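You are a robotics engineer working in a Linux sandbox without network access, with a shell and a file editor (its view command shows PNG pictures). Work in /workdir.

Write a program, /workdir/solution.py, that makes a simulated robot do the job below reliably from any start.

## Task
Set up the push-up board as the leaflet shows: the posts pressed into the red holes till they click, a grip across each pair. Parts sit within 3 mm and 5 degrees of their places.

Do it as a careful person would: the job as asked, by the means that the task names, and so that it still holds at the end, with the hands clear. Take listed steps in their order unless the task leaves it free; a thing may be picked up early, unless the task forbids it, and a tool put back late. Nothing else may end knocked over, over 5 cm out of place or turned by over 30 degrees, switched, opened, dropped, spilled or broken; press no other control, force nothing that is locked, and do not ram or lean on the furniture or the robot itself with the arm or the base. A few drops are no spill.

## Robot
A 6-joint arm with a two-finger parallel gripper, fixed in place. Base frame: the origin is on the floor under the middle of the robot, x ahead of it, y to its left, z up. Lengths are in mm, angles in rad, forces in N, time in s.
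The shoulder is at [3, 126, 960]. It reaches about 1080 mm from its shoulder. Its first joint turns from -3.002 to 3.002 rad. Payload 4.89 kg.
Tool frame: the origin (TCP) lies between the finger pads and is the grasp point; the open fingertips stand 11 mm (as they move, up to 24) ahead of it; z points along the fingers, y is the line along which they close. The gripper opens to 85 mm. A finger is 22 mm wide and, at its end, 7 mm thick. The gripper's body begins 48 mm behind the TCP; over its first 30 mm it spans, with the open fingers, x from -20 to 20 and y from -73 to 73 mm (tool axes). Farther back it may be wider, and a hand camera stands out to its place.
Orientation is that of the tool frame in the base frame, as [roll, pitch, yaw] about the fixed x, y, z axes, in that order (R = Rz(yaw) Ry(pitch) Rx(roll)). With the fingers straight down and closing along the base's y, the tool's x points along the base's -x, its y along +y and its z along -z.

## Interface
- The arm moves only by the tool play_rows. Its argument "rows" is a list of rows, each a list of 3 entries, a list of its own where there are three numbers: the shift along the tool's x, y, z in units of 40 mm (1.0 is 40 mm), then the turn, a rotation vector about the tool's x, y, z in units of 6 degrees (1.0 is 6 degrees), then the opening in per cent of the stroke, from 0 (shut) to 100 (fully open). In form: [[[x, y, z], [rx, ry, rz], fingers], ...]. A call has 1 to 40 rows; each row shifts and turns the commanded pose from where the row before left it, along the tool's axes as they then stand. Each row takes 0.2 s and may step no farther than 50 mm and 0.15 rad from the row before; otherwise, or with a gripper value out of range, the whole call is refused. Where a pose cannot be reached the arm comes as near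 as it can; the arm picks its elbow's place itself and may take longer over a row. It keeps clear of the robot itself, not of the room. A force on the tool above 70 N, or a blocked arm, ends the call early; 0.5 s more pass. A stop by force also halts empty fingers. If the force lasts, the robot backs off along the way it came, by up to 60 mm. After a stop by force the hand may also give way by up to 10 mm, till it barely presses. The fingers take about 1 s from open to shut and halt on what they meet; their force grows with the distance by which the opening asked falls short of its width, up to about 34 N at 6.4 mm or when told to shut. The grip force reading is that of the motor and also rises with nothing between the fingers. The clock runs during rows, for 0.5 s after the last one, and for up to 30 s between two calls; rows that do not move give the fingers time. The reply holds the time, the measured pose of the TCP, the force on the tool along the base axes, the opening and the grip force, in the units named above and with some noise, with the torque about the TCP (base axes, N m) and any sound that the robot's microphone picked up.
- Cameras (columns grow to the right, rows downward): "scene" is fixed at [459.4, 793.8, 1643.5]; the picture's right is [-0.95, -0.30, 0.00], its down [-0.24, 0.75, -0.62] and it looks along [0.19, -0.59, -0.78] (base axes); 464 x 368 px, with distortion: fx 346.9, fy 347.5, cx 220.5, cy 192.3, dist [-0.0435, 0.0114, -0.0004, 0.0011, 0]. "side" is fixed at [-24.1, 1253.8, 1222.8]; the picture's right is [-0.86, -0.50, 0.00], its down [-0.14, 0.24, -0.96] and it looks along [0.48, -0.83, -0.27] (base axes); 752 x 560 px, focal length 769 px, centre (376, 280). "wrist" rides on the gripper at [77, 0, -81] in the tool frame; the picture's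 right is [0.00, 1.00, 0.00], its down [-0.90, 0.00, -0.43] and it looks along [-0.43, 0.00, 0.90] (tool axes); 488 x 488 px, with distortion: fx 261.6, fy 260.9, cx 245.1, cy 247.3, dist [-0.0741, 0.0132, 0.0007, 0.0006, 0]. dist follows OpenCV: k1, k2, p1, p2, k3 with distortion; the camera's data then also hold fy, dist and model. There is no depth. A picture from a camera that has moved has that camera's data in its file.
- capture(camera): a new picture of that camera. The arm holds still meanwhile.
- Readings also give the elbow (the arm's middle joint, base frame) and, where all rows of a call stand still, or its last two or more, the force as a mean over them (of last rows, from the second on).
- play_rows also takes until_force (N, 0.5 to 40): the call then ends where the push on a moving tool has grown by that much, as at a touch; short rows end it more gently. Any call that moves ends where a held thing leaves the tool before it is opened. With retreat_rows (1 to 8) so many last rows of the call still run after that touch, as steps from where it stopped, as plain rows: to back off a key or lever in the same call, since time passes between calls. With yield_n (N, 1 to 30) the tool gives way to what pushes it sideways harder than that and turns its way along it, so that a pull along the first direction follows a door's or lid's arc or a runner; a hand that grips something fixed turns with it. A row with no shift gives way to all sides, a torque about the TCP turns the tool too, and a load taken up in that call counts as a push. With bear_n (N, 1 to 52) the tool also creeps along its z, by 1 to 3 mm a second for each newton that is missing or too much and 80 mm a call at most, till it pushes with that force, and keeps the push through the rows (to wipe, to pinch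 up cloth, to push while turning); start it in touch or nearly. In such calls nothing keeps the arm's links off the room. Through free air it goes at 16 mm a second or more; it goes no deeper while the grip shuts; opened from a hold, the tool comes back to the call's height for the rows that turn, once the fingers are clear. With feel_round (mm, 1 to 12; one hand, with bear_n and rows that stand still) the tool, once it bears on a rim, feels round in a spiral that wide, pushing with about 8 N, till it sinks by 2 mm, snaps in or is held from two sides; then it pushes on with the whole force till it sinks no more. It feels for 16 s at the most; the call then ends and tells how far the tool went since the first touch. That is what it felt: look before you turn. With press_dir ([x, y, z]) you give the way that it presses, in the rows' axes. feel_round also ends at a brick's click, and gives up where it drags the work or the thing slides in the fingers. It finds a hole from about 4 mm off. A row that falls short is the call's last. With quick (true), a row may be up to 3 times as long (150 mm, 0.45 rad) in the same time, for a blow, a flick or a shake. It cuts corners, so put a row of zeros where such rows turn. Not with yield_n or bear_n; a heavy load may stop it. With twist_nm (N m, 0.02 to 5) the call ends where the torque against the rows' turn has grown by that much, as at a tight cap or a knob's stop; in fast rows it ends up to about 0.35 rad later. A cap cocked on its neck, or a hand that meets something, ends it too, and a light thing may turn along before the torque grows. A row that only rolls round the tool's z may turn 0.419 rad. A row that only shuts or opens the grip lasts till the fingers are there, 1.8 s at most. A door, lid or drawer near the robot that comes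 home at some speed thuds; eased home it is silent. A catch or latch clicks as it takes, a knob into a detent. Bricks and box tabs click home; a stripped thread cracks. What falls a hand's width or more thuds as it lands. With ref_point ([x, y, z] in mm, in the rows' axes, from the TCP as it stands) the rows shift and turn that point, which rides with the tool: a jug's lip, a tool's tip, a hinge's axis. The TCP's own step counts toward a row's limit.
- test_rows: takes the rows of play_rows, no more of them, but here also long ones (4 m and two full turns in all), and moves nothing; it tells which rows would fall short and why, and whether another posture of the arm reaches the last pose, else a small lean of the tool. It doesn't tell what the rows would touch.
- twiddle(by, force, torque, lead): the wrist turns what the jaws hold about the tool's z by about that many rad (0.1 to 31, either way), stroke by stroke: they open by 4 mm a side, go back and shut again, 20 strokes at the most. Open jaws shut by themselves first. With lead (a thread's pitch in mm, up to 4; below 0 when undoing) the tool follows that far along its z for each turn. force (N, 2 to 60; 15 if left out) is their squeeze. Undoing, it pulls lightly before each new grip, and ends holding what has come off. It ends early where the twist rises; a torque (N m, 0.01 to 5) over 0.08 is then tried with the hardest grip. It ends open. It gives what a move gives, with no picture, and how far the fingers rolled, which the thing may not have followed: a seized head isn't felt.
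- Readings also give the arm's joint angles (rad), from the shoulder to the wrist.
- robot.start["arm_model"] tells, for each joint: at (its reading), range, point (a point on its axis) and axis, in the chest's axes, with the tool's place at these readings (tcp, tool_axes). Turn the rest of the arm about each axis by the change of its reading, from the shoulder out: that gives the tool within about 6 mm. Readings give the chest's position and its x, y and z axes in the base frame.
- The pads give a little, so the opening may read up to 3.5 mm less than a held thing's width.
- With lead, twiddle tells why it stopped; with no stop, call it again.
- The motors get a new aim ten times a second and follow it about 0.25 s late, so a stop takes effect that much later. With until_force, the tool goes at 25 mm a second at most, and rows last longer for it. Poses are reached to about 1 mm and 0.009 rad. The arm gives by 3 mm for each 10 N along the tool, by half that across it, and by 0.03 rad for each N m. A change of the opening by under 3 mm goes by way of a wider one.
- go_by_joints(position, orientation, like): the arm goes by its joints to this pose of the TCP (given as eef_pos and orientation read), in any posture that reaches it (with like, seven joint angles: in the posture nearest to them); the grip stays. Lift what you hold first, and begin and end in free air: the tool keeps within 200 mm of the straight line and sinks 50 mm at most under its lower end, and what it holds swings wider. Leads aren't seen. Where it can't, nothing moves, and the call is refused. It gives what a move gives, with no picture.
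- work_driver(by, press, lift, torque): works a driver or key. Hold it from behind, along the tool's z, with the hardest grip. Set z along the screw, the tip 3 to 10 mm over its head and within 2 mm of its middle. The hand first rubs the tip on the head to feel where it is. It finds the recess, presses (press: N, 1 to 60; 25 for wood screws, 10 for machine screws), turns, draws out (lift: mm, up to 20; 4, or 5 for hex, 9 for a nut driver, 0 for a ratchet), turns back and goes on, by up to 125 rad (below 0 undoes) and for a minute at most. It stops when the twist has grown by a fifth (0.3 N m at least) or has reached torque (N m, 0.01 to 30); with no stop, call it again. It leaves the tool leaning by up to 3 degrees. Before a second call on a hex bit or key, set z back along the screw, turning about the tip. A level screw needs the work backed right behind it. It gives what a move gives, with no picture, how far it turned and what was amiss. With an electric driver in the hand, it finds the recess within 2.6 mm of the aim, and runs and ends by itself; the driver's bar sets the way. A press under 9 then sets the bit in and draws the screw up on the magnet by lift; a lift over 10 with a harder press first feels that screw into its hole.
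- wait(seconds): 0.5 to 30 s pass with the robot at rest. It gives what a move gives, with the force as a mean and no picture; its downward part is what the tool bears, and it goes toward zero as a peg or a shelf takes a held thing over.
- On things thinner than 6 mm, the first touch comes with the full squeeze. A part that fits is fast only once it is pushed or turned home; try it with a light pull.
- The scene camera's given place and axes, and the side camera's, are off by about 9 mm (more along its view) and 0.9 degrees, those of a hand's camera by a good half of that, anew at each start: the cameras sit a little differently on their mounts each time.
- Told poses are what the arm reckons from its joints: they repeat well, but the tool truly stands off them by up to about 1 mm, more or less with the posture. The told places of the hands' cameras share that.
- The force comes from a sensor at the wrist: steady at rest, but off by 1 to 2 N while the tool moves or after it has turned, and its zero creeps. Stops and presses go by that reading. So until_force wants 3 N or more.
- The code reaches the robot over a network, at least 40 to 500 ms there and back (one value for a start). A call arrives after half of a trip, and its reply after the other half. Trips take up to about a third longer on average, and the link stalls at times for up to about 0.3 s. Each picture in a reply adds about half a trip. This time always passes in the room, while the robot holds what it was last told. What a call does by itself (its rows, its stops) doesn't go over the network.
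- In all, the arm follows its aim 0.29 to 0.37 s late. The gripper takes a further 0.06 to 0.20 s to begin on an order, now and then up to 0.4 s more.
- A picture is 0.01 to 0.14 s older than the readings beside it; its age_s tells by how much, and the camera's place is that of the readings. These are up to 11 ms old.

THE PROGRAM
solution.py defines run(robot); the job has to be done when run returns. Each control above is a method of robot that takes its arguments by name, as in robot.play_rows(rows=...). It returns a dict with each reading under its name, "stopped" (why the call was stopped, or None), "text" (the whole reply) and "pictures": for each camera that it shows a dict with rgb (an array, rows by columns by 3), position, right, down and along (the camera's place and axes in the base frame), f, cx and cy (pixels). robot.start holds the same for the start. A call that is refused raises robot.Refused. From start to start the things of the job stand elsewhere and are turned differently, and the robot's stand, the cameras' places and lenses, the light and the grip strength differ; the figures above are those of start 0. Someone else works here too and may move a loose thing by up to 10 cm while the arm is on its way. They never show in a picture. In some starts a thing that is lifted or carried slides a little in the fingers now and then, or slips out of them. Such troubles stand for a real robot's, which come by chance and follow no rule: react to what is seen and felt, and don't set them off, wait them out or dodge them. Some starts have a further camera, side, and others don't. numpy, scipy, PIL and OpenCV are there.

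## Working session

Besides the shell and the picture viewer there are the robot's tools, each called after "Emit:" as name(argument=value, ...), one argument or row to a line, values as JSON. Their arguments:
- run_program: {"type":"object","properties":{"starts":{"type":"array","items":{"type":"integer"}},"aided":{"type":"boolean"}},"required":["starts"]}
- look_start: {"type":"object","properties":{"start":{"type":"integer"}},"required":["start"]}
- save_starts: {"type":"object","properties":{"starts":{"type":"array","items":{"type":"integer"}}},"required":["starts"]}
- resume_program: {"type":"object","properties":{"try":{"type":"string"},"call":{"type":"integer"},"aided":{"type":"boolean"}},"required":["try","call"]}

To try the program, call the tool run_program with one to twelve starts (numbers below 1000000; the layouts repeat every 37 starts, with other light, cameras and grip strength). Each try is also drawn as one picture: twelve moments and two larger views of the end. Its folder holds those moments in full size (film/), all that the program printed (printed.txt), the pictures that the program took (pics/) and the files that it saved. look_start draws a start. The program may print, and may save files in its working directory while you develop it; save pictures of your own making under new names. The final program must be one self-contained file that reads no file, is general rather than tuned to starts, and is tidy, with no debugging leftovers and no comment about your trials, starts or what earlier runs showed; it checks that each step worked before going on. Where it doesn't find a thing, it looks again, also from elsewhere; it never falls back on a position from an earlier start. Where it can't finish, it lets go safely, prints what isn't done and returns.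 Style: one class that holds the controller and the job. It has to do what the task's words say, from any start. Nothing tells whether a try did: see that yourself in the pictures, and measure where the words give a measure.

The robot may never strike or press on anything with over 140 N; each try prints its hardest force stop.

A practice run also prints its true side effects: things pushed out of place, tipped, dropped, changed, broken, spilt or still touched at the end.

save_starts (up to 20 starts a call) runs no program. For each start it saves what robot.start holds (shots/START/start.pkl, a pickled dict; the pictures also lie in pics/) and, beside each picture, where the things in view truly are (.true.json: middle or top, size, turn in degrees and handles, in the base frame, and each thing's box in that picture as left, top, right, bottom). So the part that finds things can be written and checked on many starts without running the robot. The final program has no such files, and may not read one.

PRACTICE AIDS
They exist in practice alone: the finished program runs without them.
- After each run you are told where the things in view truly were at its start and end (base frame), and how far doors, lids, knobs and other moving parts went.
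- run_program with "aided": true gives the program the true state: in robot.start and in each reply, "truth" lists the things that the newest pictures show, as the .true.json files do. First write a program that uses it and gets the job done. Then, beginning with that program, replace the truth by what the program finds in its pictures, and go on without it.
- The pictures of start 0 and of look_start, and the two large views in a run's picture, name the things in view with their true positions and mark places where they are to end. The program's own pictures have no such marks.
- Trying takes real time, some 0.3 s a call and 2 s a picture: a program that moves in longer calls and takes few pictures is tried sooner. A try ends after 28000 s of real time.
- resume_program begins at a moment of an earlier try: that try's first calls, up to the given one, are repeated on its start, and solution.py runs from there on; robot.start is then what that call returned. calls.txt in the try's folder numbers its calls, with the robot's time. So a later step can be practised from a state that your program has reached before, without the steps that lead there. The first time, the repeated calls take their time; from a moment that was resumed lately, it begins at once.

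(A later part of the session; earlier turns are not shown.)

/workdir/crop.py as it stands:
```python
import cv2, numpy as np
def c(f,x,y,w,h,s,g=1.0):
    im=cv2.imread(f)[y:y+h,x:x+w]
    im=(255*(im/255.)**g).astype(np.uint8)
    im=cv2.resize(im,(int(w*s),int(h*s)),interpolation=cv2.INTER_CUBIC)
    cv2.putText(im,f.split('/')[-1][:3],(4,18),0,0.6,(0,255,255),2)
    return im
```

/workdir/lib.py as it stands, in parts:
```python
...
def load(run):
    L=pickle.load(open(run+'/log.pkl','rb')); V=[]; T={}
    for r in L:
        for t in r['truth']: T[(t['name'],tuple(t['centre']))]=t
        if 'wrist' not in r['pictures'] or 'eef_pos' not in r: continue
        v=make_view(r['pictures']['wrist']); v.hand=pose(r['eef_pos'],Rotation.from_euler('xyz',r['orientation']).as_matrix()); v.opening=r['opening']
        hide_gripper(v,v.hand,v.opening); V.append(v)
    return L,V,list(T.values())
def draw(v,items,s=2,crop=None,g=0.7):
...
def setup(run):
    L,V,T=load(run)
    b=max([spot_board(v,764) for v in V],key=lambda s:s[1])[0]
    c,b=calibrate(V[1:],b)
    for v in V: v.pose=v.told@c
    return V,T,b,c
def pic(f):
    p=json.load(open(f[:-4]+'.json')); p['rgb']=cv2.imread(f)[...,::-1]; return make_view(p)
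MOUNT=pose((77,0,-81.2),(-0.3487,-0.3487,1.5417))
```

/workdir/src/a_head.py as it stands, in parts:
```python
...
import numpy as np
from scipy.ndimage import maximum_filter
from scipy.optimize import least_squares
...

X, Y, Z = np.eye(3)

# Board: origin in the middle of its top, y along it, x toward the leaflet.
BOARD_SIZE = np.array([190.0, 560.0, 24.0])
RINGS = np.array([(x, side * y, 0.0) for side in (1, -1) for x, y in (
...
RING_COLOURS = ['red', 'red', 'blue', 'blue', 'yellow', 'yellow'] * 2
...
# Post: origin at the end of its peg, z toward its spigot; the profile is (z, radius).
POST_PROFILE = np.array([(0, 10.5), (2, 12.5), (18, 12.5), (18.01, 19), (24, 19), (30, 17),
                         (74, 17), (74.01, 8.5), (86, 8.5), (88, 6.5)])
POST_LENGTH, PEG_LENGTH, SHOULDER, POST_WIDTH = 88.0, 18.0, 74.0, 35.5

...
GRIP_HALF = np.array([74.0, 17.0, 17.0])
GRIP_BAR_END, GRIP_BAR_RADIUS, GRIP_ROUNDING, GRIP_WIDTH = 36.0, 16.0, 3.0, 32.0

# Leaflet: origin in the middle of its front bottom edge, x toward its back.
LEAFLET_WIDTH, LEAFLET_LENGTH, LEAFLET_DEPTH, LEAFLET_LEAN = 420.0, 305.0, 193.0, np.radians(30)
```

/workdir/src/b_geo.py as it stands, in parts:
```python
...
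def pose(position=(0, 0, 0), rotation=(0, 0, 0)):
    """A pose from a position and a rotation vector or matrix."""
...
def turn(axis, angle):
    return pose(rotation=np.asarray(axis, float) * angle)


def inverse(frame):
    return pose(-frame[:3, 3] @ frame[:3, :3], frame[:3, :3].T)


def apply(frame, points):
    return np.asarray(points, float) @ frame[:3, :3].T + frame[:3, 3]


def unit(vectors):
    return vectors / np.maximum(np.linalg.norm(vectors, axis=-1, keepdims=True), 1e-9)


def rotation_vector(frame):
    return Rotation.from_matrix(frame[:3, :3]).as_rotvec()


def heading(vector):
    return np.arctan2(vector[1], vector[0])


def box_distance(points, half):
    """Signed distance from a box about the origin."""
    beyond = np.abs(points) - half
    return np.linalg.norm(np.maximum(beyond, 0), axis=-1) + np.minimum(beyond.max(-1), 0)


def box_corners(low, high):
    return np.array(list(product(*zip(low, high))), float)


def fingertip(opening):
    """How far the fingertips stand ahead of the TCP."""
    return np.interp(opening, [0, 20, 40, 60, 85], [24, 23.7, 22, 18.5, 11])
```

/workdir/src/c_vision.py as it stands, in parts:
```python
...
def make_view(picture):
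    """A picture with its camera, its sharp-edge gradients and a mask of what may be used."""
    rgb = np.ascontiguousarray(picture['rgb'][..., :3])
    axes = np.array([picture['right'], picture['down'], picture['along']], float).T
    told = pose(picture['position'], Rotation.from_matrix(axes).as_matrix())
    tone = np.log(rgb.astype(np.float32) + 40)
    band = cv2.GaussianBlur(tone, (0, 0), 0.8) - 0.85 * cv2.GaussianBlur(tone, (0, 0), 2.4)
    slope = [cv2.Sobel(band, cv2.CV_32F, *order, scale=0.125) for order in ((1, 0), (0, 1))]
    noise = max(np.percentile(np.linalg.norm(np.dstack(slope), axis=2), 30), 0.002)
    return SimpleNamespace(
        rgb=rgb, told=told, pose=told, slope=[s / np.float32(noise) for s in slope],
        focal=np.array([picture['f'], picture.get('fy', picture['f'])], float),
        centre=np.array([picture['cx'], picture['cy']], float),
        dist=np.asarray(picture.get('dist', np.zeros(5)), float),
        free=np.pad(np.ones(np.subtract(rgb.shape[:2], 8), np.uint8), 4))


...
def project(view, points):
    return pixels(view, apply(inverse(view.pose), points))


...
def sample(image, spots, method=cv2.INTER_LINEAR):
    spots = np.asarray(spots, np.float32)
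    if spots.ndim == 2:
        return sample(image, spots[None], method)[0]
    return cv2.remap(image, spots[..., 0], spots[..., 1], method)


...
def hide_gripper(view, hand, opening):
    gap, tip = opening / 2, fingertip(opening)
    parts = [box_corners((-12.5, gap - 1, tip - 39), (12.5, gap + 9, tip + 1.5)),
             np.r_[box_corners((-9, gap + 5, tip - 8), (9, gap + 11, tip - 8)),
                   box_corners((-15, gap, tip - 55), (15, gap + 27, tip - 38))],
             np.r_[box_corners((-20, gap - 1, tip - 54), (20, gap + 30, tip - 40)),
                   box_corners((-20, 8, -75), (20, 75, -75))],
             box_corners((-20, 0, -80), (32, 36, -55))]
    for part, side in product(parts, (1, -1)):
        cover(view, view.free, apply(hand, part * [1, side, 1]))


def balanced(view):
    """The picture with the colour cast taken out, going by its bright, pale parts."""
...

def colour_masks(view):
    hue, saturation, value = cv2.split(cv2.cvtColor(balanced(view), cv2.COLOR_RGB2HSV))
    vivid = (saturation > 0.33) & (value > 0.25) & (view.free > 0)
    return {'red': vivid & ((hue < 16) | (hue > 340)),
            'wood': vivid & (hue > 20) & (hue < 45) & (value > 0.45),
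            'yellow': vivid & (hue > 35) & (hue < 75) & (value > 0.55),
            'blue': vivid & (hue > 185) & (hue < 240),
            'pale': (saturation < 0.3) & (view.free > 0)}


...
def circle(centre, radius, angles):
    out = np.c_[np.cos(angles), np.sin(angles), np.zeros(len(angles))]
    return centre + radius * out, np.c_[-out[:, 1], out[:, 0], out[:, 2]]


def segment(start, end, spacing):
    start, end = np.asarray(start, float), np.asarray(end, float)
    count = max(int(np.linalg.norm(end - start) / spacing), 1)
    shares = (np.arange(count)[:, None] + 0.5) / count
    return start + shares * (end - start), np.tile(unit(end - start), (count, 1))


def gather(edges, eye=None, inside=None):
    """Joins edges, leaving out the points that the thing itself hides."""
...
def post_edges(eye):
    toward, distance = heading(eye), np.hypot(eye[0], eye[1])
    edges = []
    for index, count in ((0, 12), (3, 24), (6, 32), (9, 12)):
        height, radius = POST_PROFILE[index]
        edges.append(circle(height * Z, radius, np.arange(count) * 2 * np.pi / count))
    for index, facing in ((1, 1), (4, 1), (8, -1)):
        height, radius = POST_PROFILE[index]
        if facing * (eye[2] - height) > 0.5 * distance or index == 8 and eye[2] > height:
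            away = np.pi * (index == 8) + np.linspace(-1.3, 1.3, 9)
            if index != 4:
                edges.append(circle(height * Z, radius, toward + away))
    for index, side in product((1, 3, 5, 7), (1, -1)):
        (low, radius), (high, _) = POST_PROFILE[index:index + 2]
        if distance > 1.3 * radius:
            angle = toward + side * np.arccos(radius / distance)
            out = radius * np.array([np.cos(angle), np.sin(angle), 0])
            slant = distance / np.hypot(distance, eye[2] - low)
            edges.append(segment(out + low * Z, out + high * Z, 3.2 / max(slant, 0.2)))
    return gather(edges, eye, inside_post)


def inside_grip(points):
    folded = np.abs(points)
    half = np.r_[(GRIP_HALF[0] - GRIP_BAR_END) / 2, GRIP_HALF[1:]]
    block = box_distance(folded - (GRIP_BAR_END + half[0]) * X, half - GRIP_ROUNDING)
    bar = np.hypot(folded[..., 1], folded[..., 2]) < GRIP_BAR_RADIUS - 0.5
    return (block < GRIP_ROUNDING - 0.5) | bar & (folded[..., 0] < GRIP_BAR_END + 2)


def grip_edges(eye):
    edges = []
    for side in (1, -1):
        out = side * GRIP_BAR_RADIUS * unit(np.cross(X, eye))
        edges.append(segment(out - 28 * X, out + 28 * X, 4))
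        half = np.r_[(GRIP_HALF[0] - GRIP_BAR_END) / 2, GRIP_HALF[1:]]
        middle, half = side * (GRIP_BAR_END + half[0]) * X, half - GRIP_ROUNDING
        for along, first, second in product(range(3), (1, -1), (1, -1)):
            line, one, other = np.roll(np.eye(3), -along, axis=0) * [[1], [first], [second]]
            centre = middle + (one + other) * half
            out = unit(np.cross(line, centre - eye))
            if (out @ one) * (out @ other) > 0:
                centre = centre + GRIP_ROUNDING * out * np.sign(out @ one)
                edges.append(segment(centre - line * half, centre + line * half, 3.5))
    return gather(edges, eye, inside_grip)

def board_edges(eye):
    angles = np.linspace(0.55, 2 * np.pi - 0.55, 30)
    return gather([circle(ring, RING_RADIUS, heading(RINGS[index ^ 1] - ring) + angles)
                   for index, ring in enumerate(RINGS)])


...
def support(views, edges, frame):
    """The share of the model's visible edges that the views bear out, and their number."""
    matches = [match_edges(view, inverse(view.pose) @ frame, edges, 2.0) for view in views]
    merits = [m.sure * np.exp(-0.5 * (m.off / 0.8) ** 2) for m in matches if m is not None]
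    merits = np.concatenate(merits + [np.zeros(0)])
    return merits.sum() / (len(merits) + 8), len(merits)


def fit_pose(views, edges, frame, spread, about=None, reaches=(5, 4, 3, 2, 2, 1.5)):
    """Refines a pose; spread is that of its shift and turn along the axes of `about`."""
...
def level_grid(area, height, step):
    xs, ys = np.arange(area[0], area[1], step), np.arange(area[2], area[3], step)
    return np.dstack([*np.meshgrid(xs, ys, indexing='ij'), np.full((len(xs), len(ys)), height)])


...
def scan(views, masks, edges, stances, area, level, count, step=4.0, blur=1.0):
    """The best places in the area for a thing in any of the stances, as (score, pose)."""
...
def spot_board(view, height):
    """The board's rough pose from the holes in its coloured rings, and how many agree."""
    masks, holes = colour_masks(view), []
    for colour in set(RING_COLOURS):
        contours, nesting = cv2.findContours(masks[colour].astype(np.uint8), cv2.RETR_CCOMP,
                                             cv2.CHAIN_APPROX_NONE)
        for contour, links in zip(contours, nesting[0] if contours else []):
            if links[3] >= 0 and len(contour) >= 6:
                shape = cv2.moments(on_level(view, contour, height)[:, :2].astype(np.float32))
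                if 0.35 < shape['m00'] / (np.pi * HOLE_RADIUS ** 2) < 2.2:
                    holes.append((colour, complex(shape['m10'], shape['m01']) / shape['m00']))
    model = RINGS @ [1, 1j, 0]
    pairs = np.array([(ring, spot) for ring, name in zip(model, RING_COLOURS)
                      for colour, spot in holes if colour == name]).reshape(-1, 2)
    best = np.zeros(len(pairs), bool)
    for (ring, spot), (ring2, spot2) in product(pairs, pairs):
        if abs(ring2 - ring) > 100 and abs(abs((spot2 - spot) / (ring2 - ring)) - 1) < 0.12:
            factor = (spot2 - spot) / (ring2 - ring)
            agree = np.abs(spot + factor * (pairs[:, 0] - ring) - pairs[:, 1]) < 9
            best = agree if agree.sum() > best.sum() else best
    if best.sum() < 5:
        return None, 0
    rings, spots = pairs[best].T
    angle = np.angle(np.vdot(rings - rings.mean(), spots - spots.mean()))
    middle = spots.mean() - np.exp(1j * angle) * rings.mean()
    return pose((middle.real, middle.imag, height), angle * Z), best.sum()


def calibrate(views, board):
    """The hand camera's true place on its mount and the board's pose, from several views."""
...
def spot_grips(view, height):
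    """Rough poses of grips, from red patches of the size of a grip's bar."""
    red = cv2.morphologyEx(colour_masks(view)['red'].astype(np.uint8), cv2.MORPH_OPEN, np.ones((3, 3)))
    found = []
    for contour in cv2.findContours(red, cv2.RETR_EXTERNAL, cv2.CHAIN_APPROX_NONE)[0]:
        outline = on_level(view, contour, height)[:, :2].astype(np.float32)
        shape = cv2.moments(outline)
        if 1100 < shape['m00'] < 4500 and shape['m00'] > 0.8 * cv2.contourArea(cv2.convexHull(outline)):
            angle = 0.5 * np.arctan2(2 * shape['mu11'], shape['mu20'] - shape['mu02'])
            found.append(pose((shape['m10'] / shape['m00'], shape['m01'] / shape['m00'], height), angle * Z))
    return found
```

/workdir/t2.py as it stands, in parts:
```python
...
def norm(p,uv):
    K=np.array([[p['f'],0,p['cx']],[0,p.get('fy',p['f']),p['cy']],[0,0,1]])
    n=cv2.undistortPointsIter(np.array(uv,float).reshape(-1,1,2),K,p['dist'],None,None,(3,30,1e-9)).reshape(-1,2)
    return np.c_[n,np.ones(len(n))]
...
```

View /workdir/v/a.png

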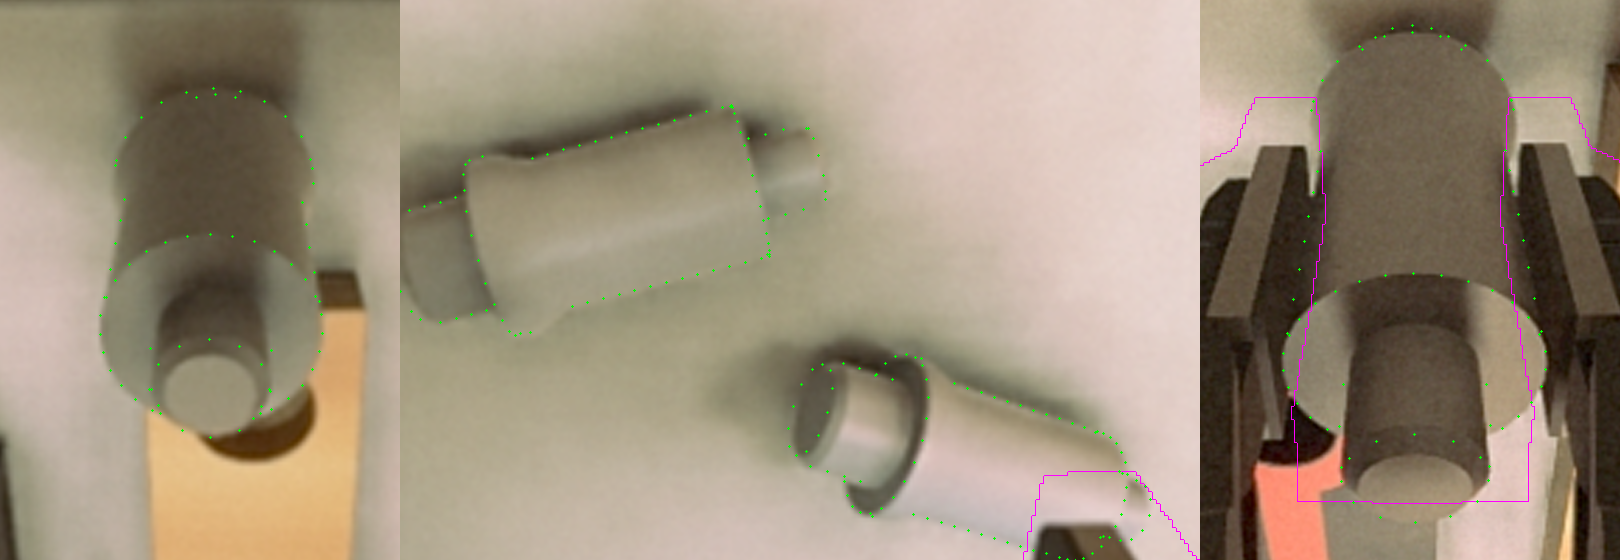

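```bash
cd /workdir; python3 - <<'E'
s=open('src/a_head.py').read()
i=s.index('POST_PROFILE'); j=s.index('POST_LENGTH')
s=s[:i]+'''POST_PROFILE = np.array([(0, 10.5), (2, 12.3), (18, 12.3), (18.01, 19), (24, 19), (30, 16),
                         (74, 16), (74.01, 8.5), (85.7, 8.5), (88, 6.6)])
'''+s[j:]
open('src/a_head.py','w').write(s)
s=open('src/c_vision.py').read()
s=s.replace("box_corners((-12.5, gap - 1, tip - 39), (12.5, gap + 9, tip + 1.5))","box_corners((-11.5, gap - 0.3, tip - 39), (11, gap + 8, tip))")
s=s.replace("box_corners((-20, 0, -80), (32, 36, -55))","box_corners((-20, 0, -80), (20, 36, -57))")
s=s.replace('''    for index, facing in ((1, 1), (4, 1), (8, -1)):
        height, radius = POST_PROFILE[index]
        if facing * (eye[2] - height) > 0.5 * distance or index == 8 and eye[2] > height:
            away = np.pi * (index == 8) + np.linspace(-1.3, 1.3, 9)
            if index != 4:
                edges.append(circle(height * Z, radius, toward + away))
''','''    for index, way in ((1, 1), (8, -1)):
        height, radius = POST_PROFILE[index]
        if abs(eye[2] - height) > 1.2 * distance:
            side = toward + np.pi * (way * (eye[2] - height) < 0 and index == 1)
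            edges.append(circle(height * Z, radius, side + np.linspace(-1.3, 1.3, 9)))
''')
s=s.replace('''    for index, way in ((1, 1), (8, -1)):
        height, radius = POST_PROFILE[index]
        if abs(eye[2] - height) > 1.2 * distance:
            side = toward + np.pi * (way * (eye[2] - height) < 0 and index == 1)
            edges.append(circle(height * Z, radius, side + np.linspace(-1.3, 1.3, 9)))
''','''    if eye[2] - POST_LENGTH > 1.2 * distance:
        height, radius = POST_PROFILE[8]
        edges.append(circle(height * Z, radius, toward + np.pi + np.linspace(-1.3, 1.3, 7)))
''')
open('src/c_vision.py','w').write(s)
E
cat > t8.py <<'E'
from lib import *
V=[pic(f) for f in sorted(glob.glob('runs/004_start11/pics/*wrist.png'))]
for v in V: hide_gripper(v,v.told@inverse(MOUNT),85)
c,b=calibrate(V,spot_board(V[1],764)[0]); c=c@pose(-(b[2,3]-764)*np.array([0,.43,-.9])*-1*0)
for v in V: v.pose=v.told@c
sets=[(V[12:14],spot_grips(V[13],757)[0])]
for run in sorted(glob.glob('runs/006_*')):
    W,T,b,c=setup(run); G=np.array([x['centre']+[x['yaw']] for x in T if x['name']=='handle grip']); o=''
    for g in spot_grips(W[2],757):
        f=fit_pose(W[1:],grip_edges,g,[5,5,2,0,0,.1]); k=np.linalg.norm(G[:,:3]-f[:3,3],axis=1).argmin()
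        o+=f" | {(g[:2,3]-G[k,:2]).round()} {(f[:3,3]-G[k,:3]).round(1)} {(np.degrees(heading(f[:3,0]))-G[k,3]+90)%180-90:.1f} {support(W[1:],grip_edges,f)[0]:.2f}"
        sets.append((W[1:4],f))
    print(run[9:],[len(spot_grips(v,757)) for v in W],o)
    if run[-2:] in('11','26'):
        W=W[1:]; t=time.time(); bx,by=b[:2,3]
        st=[turn(Z,a)@pose((0,0,757))@turn(Y,np.radians(93))@pose((0,0,-44)) for a in np.arange(24)*np.pi/12]
        r=scan(W[3:],[v.free for v in W[3:]],post_edges,st,(bx-210,bx+400,by-100,by+410),757,6,step=4,blur=1.3); o=''
        for s,p in r:
            p=fit_pose(W,post_edges,p,[4,4,2,.03,.03,.15],about=pose(apply(p,44*Z))); o+=f" | {s:.2f} {support(W,post_edges,p)[0]:.2f} {apply(p,44*Z).round()} {np.degrees(heading(p[:3,2])):.0f}"
        print(o,time.time()-t)
import builtins
def total():
    s=[]
    for k,(vs,T) in enumerate(sets[:9]):
        T=fit_pose(vs,grip_edges,T,[3,3,3,0,0,.05],reaches=(3,2,1.5)); sets[k]=(vs,T); s.append(support(vs,grip_edges,T)[0])
    return np.mean(s)+s[0]/2
for name,vals in (('GRIP_BAR_END',[34,35,36,37,38,39,40]),('GRIP_BAR_RADIUS',[15,15.5,16,16.5,17]),('GRIP_ROUNDING',[1,2,3,4,5])):
    r=[]
    for x in vals: exec(f'import lib; lib.{name}={x}'); r.append(total())
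    print(name,vals,np.round(r,3)); exec(f'lib.{name}={vals[np.argmax(r)]}')
total()
u=project(V[13],sets[0][1][:3,3])
cv2.imwrite('v/a.png',draw(V[13],[(grip_edges,sets[0][1])],3.5,(u[0]-160,u[1]-80,320,160),0.5))
E
python3 t8.py
```

```text
start11 [0, 2, 2, 1, 1, 0, 1, 0]  | [ 0. -1.] [-0.4 -0.2 -1.6] -0.3 0.56 | [-0. -1.] [-0.8 -0.2 -2. ] 0.2 0.70
 | 0.26 0.63 [711. 431. 757.] 14 | 0.22 0.49 [796. 371. 755.] -18 | 0.16 0.29 [659. 429. 756.] -14 | 0.15 0.20 [573.  94. 757.] -90 | 0.15 0.19 [572. 146. 755.] -78 | 0.15 0.28 [570. 399. 758.] -1 3.317781686782837
start14 [2, 3, 2, 1, 1, 0, 0, 0]  | [10. -2.] [ 8.  -2.2 -0.4] -0.5 0.54 | [ 3. -0.] [ 2.  -1.5 -2.6] -0.5 0.62
start16 [1, 1, 2, 0, 2, 0, 1, 0]  | [ 7. -1.] [ 1.9  1.  -1.8] 1.0 0.59 | [2. 2.] [ 0.9  1.  -1.5] -0.5 0.56
start19 [3, 3, 3, 1, 1, 1, 0, 0]  | [635. 151.] [638.3 146.7   0. ] -6.3 0.24 | [5. 0.] [-0.1  0.6 -0.9] -0.2 0.73 | [0. 0.] [-0.   0.8 -2.2] 0.4 0.79
start22 [2, 2, 2, 1, 1, 0, 1, 0]  | [ 9. -2.] [ 8.7 -3.  -2.4] -0.1 0.40 | [ 2. -2.] [ 0.7 -2.3 -2.9] -0.3 0.58
start26 [2, 2, 3, 0, 3, 0, 1, 0]  | [585.  62.] [592.   57.9   1.1] -74.2 0.20 | [1. 1.] [ 0.5 -0.3 -2. ] 0.8 0.63 | [ 4. -4.] [ 0.6 -1.2 -2.4] -0.4 0.72
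 | 0.20 0.56 [727. 536. 757.] 24 | 0.15 0.23 [646. 134. 757.] -88 | 0.15 0.23 [646. 145. 757.] -89 | 0.14 0.17 [571. 199. 758.] -60 | 0.14 0.26 [646. 113. 757.] -90 | 0.14 0.26 [540. 449. 758.] -0 3.3958163261413574
start3 [3, 2, 3, 1, 2, 0, 1, 0]  | [445. 361.] [449.4 362.9   0.6] -52.1 0.11 | [2. 2.] [ 1.3  1.1 -1.1] 0.5 0.54 | [ 2. -1.] [ 1.3  0.5 -2.4] 0.4 0.66
start32 [0, 2, 2, 0, 2, 0, 0, 0]  | [ 5. -1.] [-1.1 -0.2 -1.3] 0.2 0.63 | [-1. -1.] [-1.4 -0.9 -1.1] 0.3 0.54
start34 [0, 2, 2, 1, 1, 0, 1, 0]  | [9. 2.] [7.  1.5 0.7] -1.2 0.42 | [0. 0.] [-0.2 -0.4 -1.8] 0.7 0.67
start4 [2, 2, 2, 1, 2, 0, 2, 0]  | [ 4. -4.] [ 0.9 -0.6 -0.7] 0.3 0.75 | [ 1. -1.] [ 0.6 -0.6 -1.4] 0.1 0.72
start7 [2, 3, 2, 2, 1, 0, 0, 0]  | [ 3. -0.] [ 0.2 -1.7 -1.5] -0.2 0.70 | [ 2. -3.] [ 0.5 -2.  -2.5] 0.2 0.70
start8 [0, 3, 3, 2, 1, 0, 0, 0]  | [760.  10.] [762.4   6.7  -0.7] -3.6 0.25 | [ 4. -0.] [ 1.2 -0.5 -2.5] -0.4 0.62 | [ 3. -0.] [ 0.8 -0.8 -2.4] -0.4 0.54
GRIP_BAR_END [34, 35, 36, 37, 38, 39, 40] [0.638 0.665 0.685 0.687 0.679 0.668 0.662]
GRIP_BAR_RADIUS [15, 15.5, 16, 16.5, 17] [0.648 0.667 0.696 0.724 0.75 ]
GRIP_ROUNDING [1, 2, 3, 4, 5] [0.647 0.701 0.753 0.781 0.784]
```

View /workdir/v/a.png

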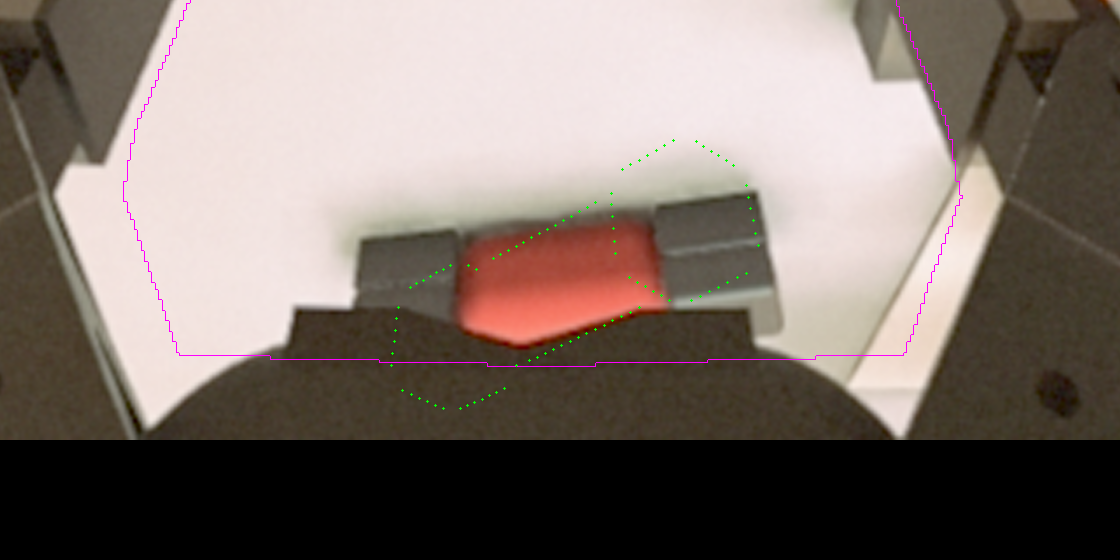

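```bash
cd /workdir; sed -i 's/box_corners((-20, 0, -80), (20, 36, -57))/box_corners((-20, 0, -80), (26, 36, -57))/' src/c_vision.py; sed -i 's/= 36.0, 16.0, 3.0, 32.0/= 36.5, 17.0, 3.0, 34.0/' src/a_head.py; cat > t9.py <<'E'
from lib import *
V=[pic(f) for f in sorted(glob.glob('runs/004_start11/pics/*wrist.png'))]
for v in V: hide_gripper(v,v.told@inverse(MOUNT),85)
c=np.load('c11.npy'); c=pose(c[:3],c[3:])
for v in V: v.pose=v.told@c
T=pose((436.5,-275.5,757),np.radians(78)*Z)
u=project(V[13],T[:3,3])
a=draw(V[13],[(grip_edges,T)],3.5,(u[0]-135,u[1]-70,270,140),0.5)
from crop import c as cc
b=cc('shots/11/pics/000_side.png',360,200,210,90,490/90,0.6)
cv2.imwrite('v/a.png',np.hstack([a,b[:490]]))
E
python3 t9.py
```

```text
(no output)
```

View /workdir/v/a.png

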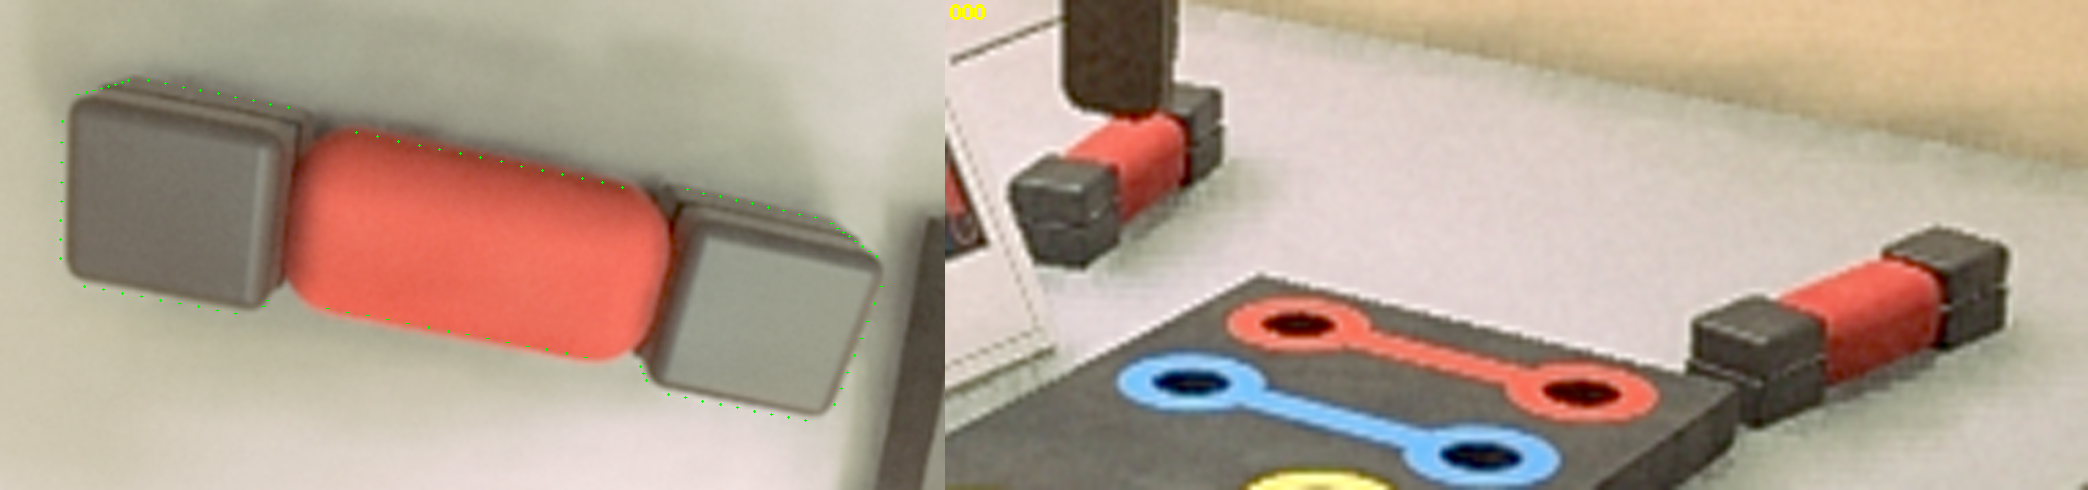

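```bash
cd /workdir; python3 - <<'E'
s=open('src/a_head.py').read()
i=s.index('GRIP_BAR_END'); j=s.index('# Leaflet')
s=s[:i]+'''GRIP_BOXES = np.array([     # middle, half size and rounding of the socket block, its cap, the bar
    (55, 0, -8.5, 19, 17, 8.5, 0.5), (55, 0, 8.5, 18.5, 16.5, 8.5, 3), (0, 0, 0, 37, 16, 16, 9)])
GRIP_WIDTH = 32.0

'''+s[j:]
open('src/a_head.py','w').write(s)
s=open('src/c_vision.py').read()
i=s.index('def inside_grip'); j=s.index('def board_edges')
s=s[:i]+'''def inside_grip(points):
    folded = np.concatenate([np.abs(points[..., :1]), points[..., 1:]], -1)
    return np.any([box_distance(folded - box[:3], box[3:6] - box[6]) < box[6] - 0.3
                   for box in GRIP_BOXES], axis=0)


def grip_edges(eye):
    boxes = np.r_[GRIP_BOXES, GRIP_BOXES[:2] * [-1, 1, 1, 1, 1, 1, 1]]
    edges = []
    for along, first, second in product(range(3), (1, -1), (1, -1)):
        line, one, other = np.roll(np.eye(3), -along, axis=0) * [[1], [first], [second]]
        halves = boxes[:, 3:6] - boxes[:, 6:]
        centres = boxes[:, :3] + (one + other) * halves
        outs = unit(np.cross(line, centres - eye))
        centres += boxes[:, 6:] * outs * np.sign(outs @ one)[:, None]
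        for index in np.flatnonzero((outs @ one) * (outs @ other) > 0):
            reach = line * halves[index]
            edges.append(segment(centres[index] - reach, centres[index] + reach, 3.5))
    return gather(edges, eye, inside_grip)


'''+s[j:]
open('src/c_vision.py','w').write(s)
E
cat > t8.py <<'E'
from lib import *
V=[pic(f) for f in sorted(glob.glob('runs/004_start11/pics/*wrist.png'))]
for v in V: hide_gripper(v,v.told@inverse(MOUNT),85)
c=np.load('c11.npy'); c=pose(c[:3],c[3:])
for v in V: v.pose=v.told@c
sets=[(V[12:14],pose((436.5,-275.5,757),np.radians(78)*Z))]
for run in sorted(glob.glob('runs/006_*'))[::2]:
    W,T,b,c=setup(run)
    for x in T:
        if x['name']=='handle grip': sets.append((W[1:4],pose(x['centre'],np.radians(x['yaw'])*Z)))
def total():
    s=[]
    for k,(vs,T) in enumerate(sets):
        T=fit_pose(vs,grip_edges,T,[3,3,0,0,0,.05],reaches=(2,1.5)); sets[k]=(vs,T); s.append(support(vs,grip_edges,T)[0])
    return np.mean(s)+s[0]/2
total(); print(total())
for rep in range(2):
  for r_,c_ in ((2,4),(2,6),(2,2),(2,5),(1,3),(1,4),(1,6),(1,2),(0,3),(0,4),(0,6),(2,3)):
    base=GRIP_BOXES[r_,c_]; r=[]; ds=np.array([-1,-.5,0,.5,1])*(2 if r_==2 and c_==6 else 1)*(1-.5*rep); ds=ds[base+ds>=0] if c_==6 else ds
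    for d in ds: GRIP_BOXES[r_,c_]=base+d; r.append(total())
    GRIP_BOXES[r_,c_]=base+ds[np.argmax(r)]
print(GRIP_BOXES,total())
E
python3 t8.py
```

```text
1.013870736834917
[[55.    0.   -8.5  18.25 16.5   8.5   1.  ]
 [55.    0.    8.5  18.75 16.75  8.5   4.5 ]
 [ 0.    0.   -1.25 36.   16.25 16.    9.5 ]] 1.1560964555388893
```

```bash
cd /workdir; python3 - <<'E'
s=open('src/a_head.py').read()
s=s.replace("(55, 0, -8.5, 19, 17, 8.5, 0.5), (55, 0, 8.5, 18.5, 16.5, 8.5, 3), (0, 0, 0, 37, 16, 16, 9)])",
"(55, 0, -8.5, 18.5, 16.7, 8.5, 1), (55, 0, 8.5, 18.8, 16.8, 8.5, 4.3),\n    (0, 0, -1, 36.5, 16.2, 16, 9)])")
s=s.replace("X, Y, Z = np.eye(3)\n","X, Y, Z = np.eye(3)\nDOWN = np.diag([-1.0, 1.0, -1.0, 1.0])     # fingers down, the hand camera on the -x side\nSTROKE = 85.0\n")
open('src/a_head.py','w').write(s)
s=open('src/c_vision.py').read()
s=s.replace('''def colour_masks(view):
    hue, saturation, value = cv2.split(cv2.cvtColor(balanced(view), cv2.COLOR_RGB2HSV))
    vivid = (saturation > 0.33) & (value > 0.25) & (view.free > 0)
    return {'red': vivid & ((hue < 16) | (hue > 340)),
            'wood': vivid & (hue > 20) & (hue < 45) & (value > 0.45),
            'yellow': vivid & (hue > 35) & (hue < 75) & (value > 0.55),
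            'blue': vivid & (hue > 185) & (hue < 240),
            'pale': (saturation < 0.3) & (view.free > 0)}
''','''def colour_mask(view, colour):
    if view.colours is None:
        hue, saturation, value = cv2.split(cv2.cvtColor(balanced(view), cv2.COLOR_RGB2HSV))
        vivid = (saturation > 0.33) & (value > 0.25)
        view.colours = {'red': vivid & ((hue < 16) | (hue > 340)),
                        'wood': vivid & (hue > 20) & (hue < 45) & (value > 0.45),
                        'yellow': vivid & (hue > 35) & (hue < 75) & (value > 0.55),
                        'blue': vivid & (hue > 185) & (hue < 240),
                        'grey': saturation < 0.36,
                        'table': saturation < 0.22}
    return view.colours[colour] * view.free


def colour_share(views, colour, points):
    """For each point, the share of the views showing it in which it has the colour, or nan."""
    hits, looks = np.zeros((2,) + points.shape[:-1])
    for view in views:
        spots = project(view, points)
        hits += sample(colour_mask(view, colour), spots, cv2.INTER_NEAREST)
        looks += sample(view.free, spots, cv2.INTER_NEAREST)
    return np.ma.masked_where(looks == 0, hits / np.maximum(looks, 1))
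''').replace(", or nan.",".")
s=s.replace("rgb=rgb, told=told, pose=told, slope","rgb=rgb, told=told, pose=told, colours=None,\n        slope")
s=s.replace("    masks, holes = colour_masks(view), []\n    for colour in set(RING_COLOURS):","    holes = []\n    for colour in sorted(set(RING_COLOURS)):")
s=s.replace("masks[colour].astype(np.uint8)","colour_mask(view, colour)").replace("colour_masks(view)['red'].astype(np.uint8)","colour_mask(view, 'red')")
s+='''
def table_edges(views, board):
    """The table top's front edge and its two ends, as (x, low y, high y)."""
    middle, step = board[:3, 3], 5.0
    area = np.add(middle[[0, 0, 1, 1]], [-500, 100, -900, 700])
    grid = level_grid(area, middle[2] - BOARD_SIZE[2], step)
    top = colour_share(views, 'table', grid)
    near = np.abs(grid - middle) < [150, 400, 0]
    edges = []
    for axis, line in ((0, grid[:, 0, 0]), (1, grid[0, :, 1])):
        shares = np.ma.masked_where(~near[..., 1 - axis], top).mean(1 - axis).filled(0)
        solid = binary_closing(shares > 0.5, np.ones(19)) | (np.abs(line - middle[axis]) < BOARD_SIZE[axis] / 2)
        runs = label(solid)[0]
        run = line[runs == runs[np.abs(line - middle[axis]).argmin()]]
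        edges.append((run[0], run[-1]))
    return edges[0][0], edges[1][0], edges[1][1]


def spot_rack(views, area, height):
    """The wooden rack's pose and half size, or None."""
    grid = level_grid(area, height, 2.0)
    wood = (colour_share(views, 'wood', grid).filled(0) > 0.55).astype(np.uint8)
    wood = cv2.morphologyEx(cv2.morphologyEx(wood, cv2.MORPH_OPEN, np.ones((3, 3))),
                            cv2.MORPH_CLOSE, np.ones((15, 15)))
    contours = cv2.findContours(wood, cv2.RETR_EXTERNAL, cv2.CHAIN_APPROX_NONE)[0]
    for contour in sorted(contours, key=cv2.contourArea, reverse=True):
        outline = grid[contour[:, 0, 1], contour[:, 0, 0], :2].astype(np.float32)
        middle, size, angle = cv2.minAreaRect(outline)
        if 30 < min(size) < 75 and max(size) > 120:
            return pose((*middle, height), np.radians(angle) * Z), np.array(size) / 2 + 1
    return None

'''
open('src/c_vision.py','w').write(s)
s=open('src/a_head.py').read().replace("import maximum_filter","import binary_closing, label, maximum_filter"); open('src/a_head.py','w').write(s)
E
cat > t10.py <<'E'
from lib import *
for run in sorted(glob.glob('runs/006_*')):
    V,T,b,c=setup(run); V=V[1:]; e=table_edges(V,b); r=spot_rack(V,(e[0]+10,e[0]+600,e[1]+30,e[2]-10),756)
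    P=np.array([x['centre'] for x in T if x['name']=='handle post'])
    pts=np.array([(x,y,z) for x in(-8,0,8) for y in (-8,0,8) for z in (-10,5,20)])
    print(run[9:],(np.array(e)-b[[0,1,1],3]).round(),r and ((r[0][:2,3]-b[:2,3]).round(),r[1].round()),[round(float(colour_share(V,'grey',p+pts).mean()),2) for p in P])
E
python3 t10.py
cat > src/d_arm.py <<'E'

# ---------------------------------------------------------------- the arm's shape

def measure_arm(start, hand):
    """The links' sizes, from the joints' axes as they stand at the start."""
    model, chest = start['arm_model'], pose(start['chest position'], np.transpose(start['chest axes']))
    points, axes = apply(chest, model['point']), np.array(model['axis']) @ chest[:3, :3].T
    left = axes[1]
    arm = SimpleNamespace(
        base=np.r_[points[0, :2], points[1, 2]],
        upper=np.linalg.norm(np.cross(points[3] - points[1], left)),
        fore=np.linalg.norm(np.cross(points[4] - points[3], left)),
        fore_offset=(points[4] - points[0]) @ left, offset=(points[5] - points[0]) @ left,
        wrist=abs((points[6] - points[5]) @ axes[5]),
        hand=(apply(chest, model['tcp']) - points[5]) @ hand[:3, 2],
        roll_limit=min(np.abs(model['range'][6])) - 0.12, roll_zero=0.0)
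    arm.roll_zero = model['at'][6] - wrist_roll(arm, hand[None])[0]
    return arm


def wrist_axes(arm, positions, pointing):
    """The wrist's centre, the arm's left and the way from the second wrist joint to the centre."""
    centres = positions - arm.hand * pointing
    flat = (centres - arm.base) @ [1, 1j, 0]
    swing = np.angle(flat) - np.arcsin(np.minimum(arm.offset / np.abs(flat), 1))
    left = np.c_[-np.sin(swing), np.cos(swing), np.zeros(len(swing))]
    return centres, left, unit(np.cross(pointing, left))


def wrist_roll(arm, hands):
    """The last joint's angle for these poses of the hand."""
    ahead = wrist_axes(arm, hands[:, :3, 3], hands[:, :3, 2])[2]
    along_x, along_y = np.einsum('ni,nij->jn', ahead, hands[:, :3, :2])
    return (np.arctan2(-along_y, along_x) + arm.roll_zero + np.pi) % (2 * np.pi) - np.pi


def arm_balls(arm, hands):
    """Balls that cover the wrist and forearm, their radii, and the reach that is left."""
    centres, left, ahead = wrist_axes(arm, hands[:, :3, 3], hands[:, :3, 2])
    second = centres - arm.wrist * ahead
    first = second - (arm.offset - arm.fore_offset) * left
    shoulder = arm.base + arm.fore_offset * left
    span = np.linalg.norm(first - shoulder, axis=1, keepdims=True)
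    way = (first - shoulder) / span
    along = np.minimum((arm.upper ** 2 - arm.fore ** 2 + span ** 2) / (2 * span), arm.upper)
    elbow = shoulder + along * way + np.sqrt(arm.upper ** 2 - along ** 2) * np.cross(way, left)
    links = [(centres - 25 * hands[:, :3, 2], centres + 45 * hands[:, :3, 2], 3, 52),
             (second - 25 * ahead, centres, 4, 52), (first - 35 * left, second, 5, 52),
             (elbow, first, 9, 54), (elbow - 30 * left, elbow + 160 * left, 4, 75)]
    balls = np.concatenate([np.linspace(one, other, count, axis=1) for one, other, count, _ in links], 1)
    radii = np.concatenate([np.full(count, radius) for _, _, count, radius in links])
    return balls, radii, arm.upper + arm.fore - span[:, 0]


def gripper_balls(opening):
    """Balls (x, y, z, radius) that cover the gripper and its camera, in the tool frame."""
    gap, tip = opening / 2, fingertip(opening)
    finger = ([(x, gap + y, tip - 0.5, 0.5) for x in (-10.5, 10.5) for y in (0.5, 6.5)]
              + [(x, gap + 3.5, tip - back, 4) for x in (-7, 0, 7) for back in (4, 12, 22, 33)]
              + [(0, gap + 7, tip - 18, 8), (0, gap + 11, tip - 31, 11), (0, gap + 14, tip - 46, 15),
                 (0, gap + 13, tip - 64, 20), (0, gap / 2 + 32, -78, 22), (0, 45, -102, 22),
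                 (0, 14, -70, 22)])
    body = [(0, 0, -97, 42), (0, 0, -128, 45), (0, 0, -160, 45),
            (83, 0, -94, 31), (55, 0, -114, 18), (-38, 0, -112, 26)]
    return np.r_[finger, np.multiply(finger, [1, -1, 1, 1]), body]


def sweep(arm, start, end, step, straight=False):
    """Poses from after start to end, close enough together for one row each.

    Unless straight, the hand rolls the way round that keeps the last joint in its range.
    """
    ends = np.array([start, end])
    relative = rotation_vector(inverse(start) @ end)
    count = max(int(np.ceil(np.linalg.norm(end[:3, 3] - start[:3, 3]) / step)), 1)
    while True:
        shares = np.linspace(0, 1, count + 1)[:, None]
        hands = np.tile(np.eye(4), (count + 1, 1, 1))
        hands[:, :3, 3] = start[:3, 3] + shares * (end - start)[:3, 3]
        if straight:
            hands[:, :3, :3] = start[:3, :3] @ Rotation.from_rotvec(shares * relative).as_matrix()
        else:
            pointing = unit(start[:3, 2] + shares * (end - start)[:3, 2])
            roll = np.linspace(*wrist_roll(arm, ends), count + 1)[:, None] - arm.roll_zero
            ahead = wrist_axes(arm, hands[:, :3, 3], pointing)[2]
            across = np.cos(roll) * ahead + np.sin(roll) * np.cross(pointing, ahead)
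            hands[:, :3, :3] = np.stack([across, np.cross(pointing, across), pointing], -1)
        cosines = (np.einsum('nij,nij->n', hands[1:, :3, :3], hands[:-1, :3, :3]) - 1) / 2
        largest = np.arccos(np.clip(cosines.min(), -1, 1))
        if largest < 0.14:
            return hands[1:]
        count = max(count + 1, int(min(largest / 0.14, 8) * count))

E
```

```text
start11 [-195. -625.  400.] (array([ -9., 338.]), array([131.,  24.])) [1.0, 1.0, 1.0, 1.0]
start14 [-195. -640.  400.] (array([-10., 336.]), array([ 25., 130.])) [1.0, 1.0, 1.0, 1.0]
start16 [-195. -640.  400.] (array([-10., 337.]), array([130.,  24.])) [1.0, 1.0, 1.0, 1.0]
start19 [-195. -640.  400.] (array([ -9., 338.]), array([ 25., 131.])) [1.0, 1.0, 0.98, 1.0]
start22 [-195. -645.  400.] (array([-11., 338.]), array([131.,  24.])) [1.0, 1.0, 1.0, 1.0]
start26 [-195. -630.  400.] (array([-11., 338.]), array([131.,  25.])) [0.96, 0.99, 1.0, 1.0]
start3 [-195. -645.  400.] (array([-10., 338.]), array([ 24., 130.])) [1.0, 1.0, 1.0, 1.0]
start32 [-195. -640.  400.] (array([ -9., 338.]), array([ 25., 131.])) [1.0, 1.0, 0.95, 0.99]
start34 [-195. -640.  400.] (array([ -9., 338.]), array([131.,  25.])) [1.0, 1.0, 1.0, 1.0]
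start4 [-195. -640.  400.] (array([-10., 339.]), array([ 25., 130.])) [1.0, 1.0, 1.0, 1.0]
start7 [-195. -640.  400.] (array([ -9., 338.]), array([131.,  25.])) [1.0, 1.0, 0.94, 1.0]
start8 [-195. -615.  400.] (array([-10., 337.]), array([ 25., 130.])) [0.93, 1.0, 1.0, 1.0]
```

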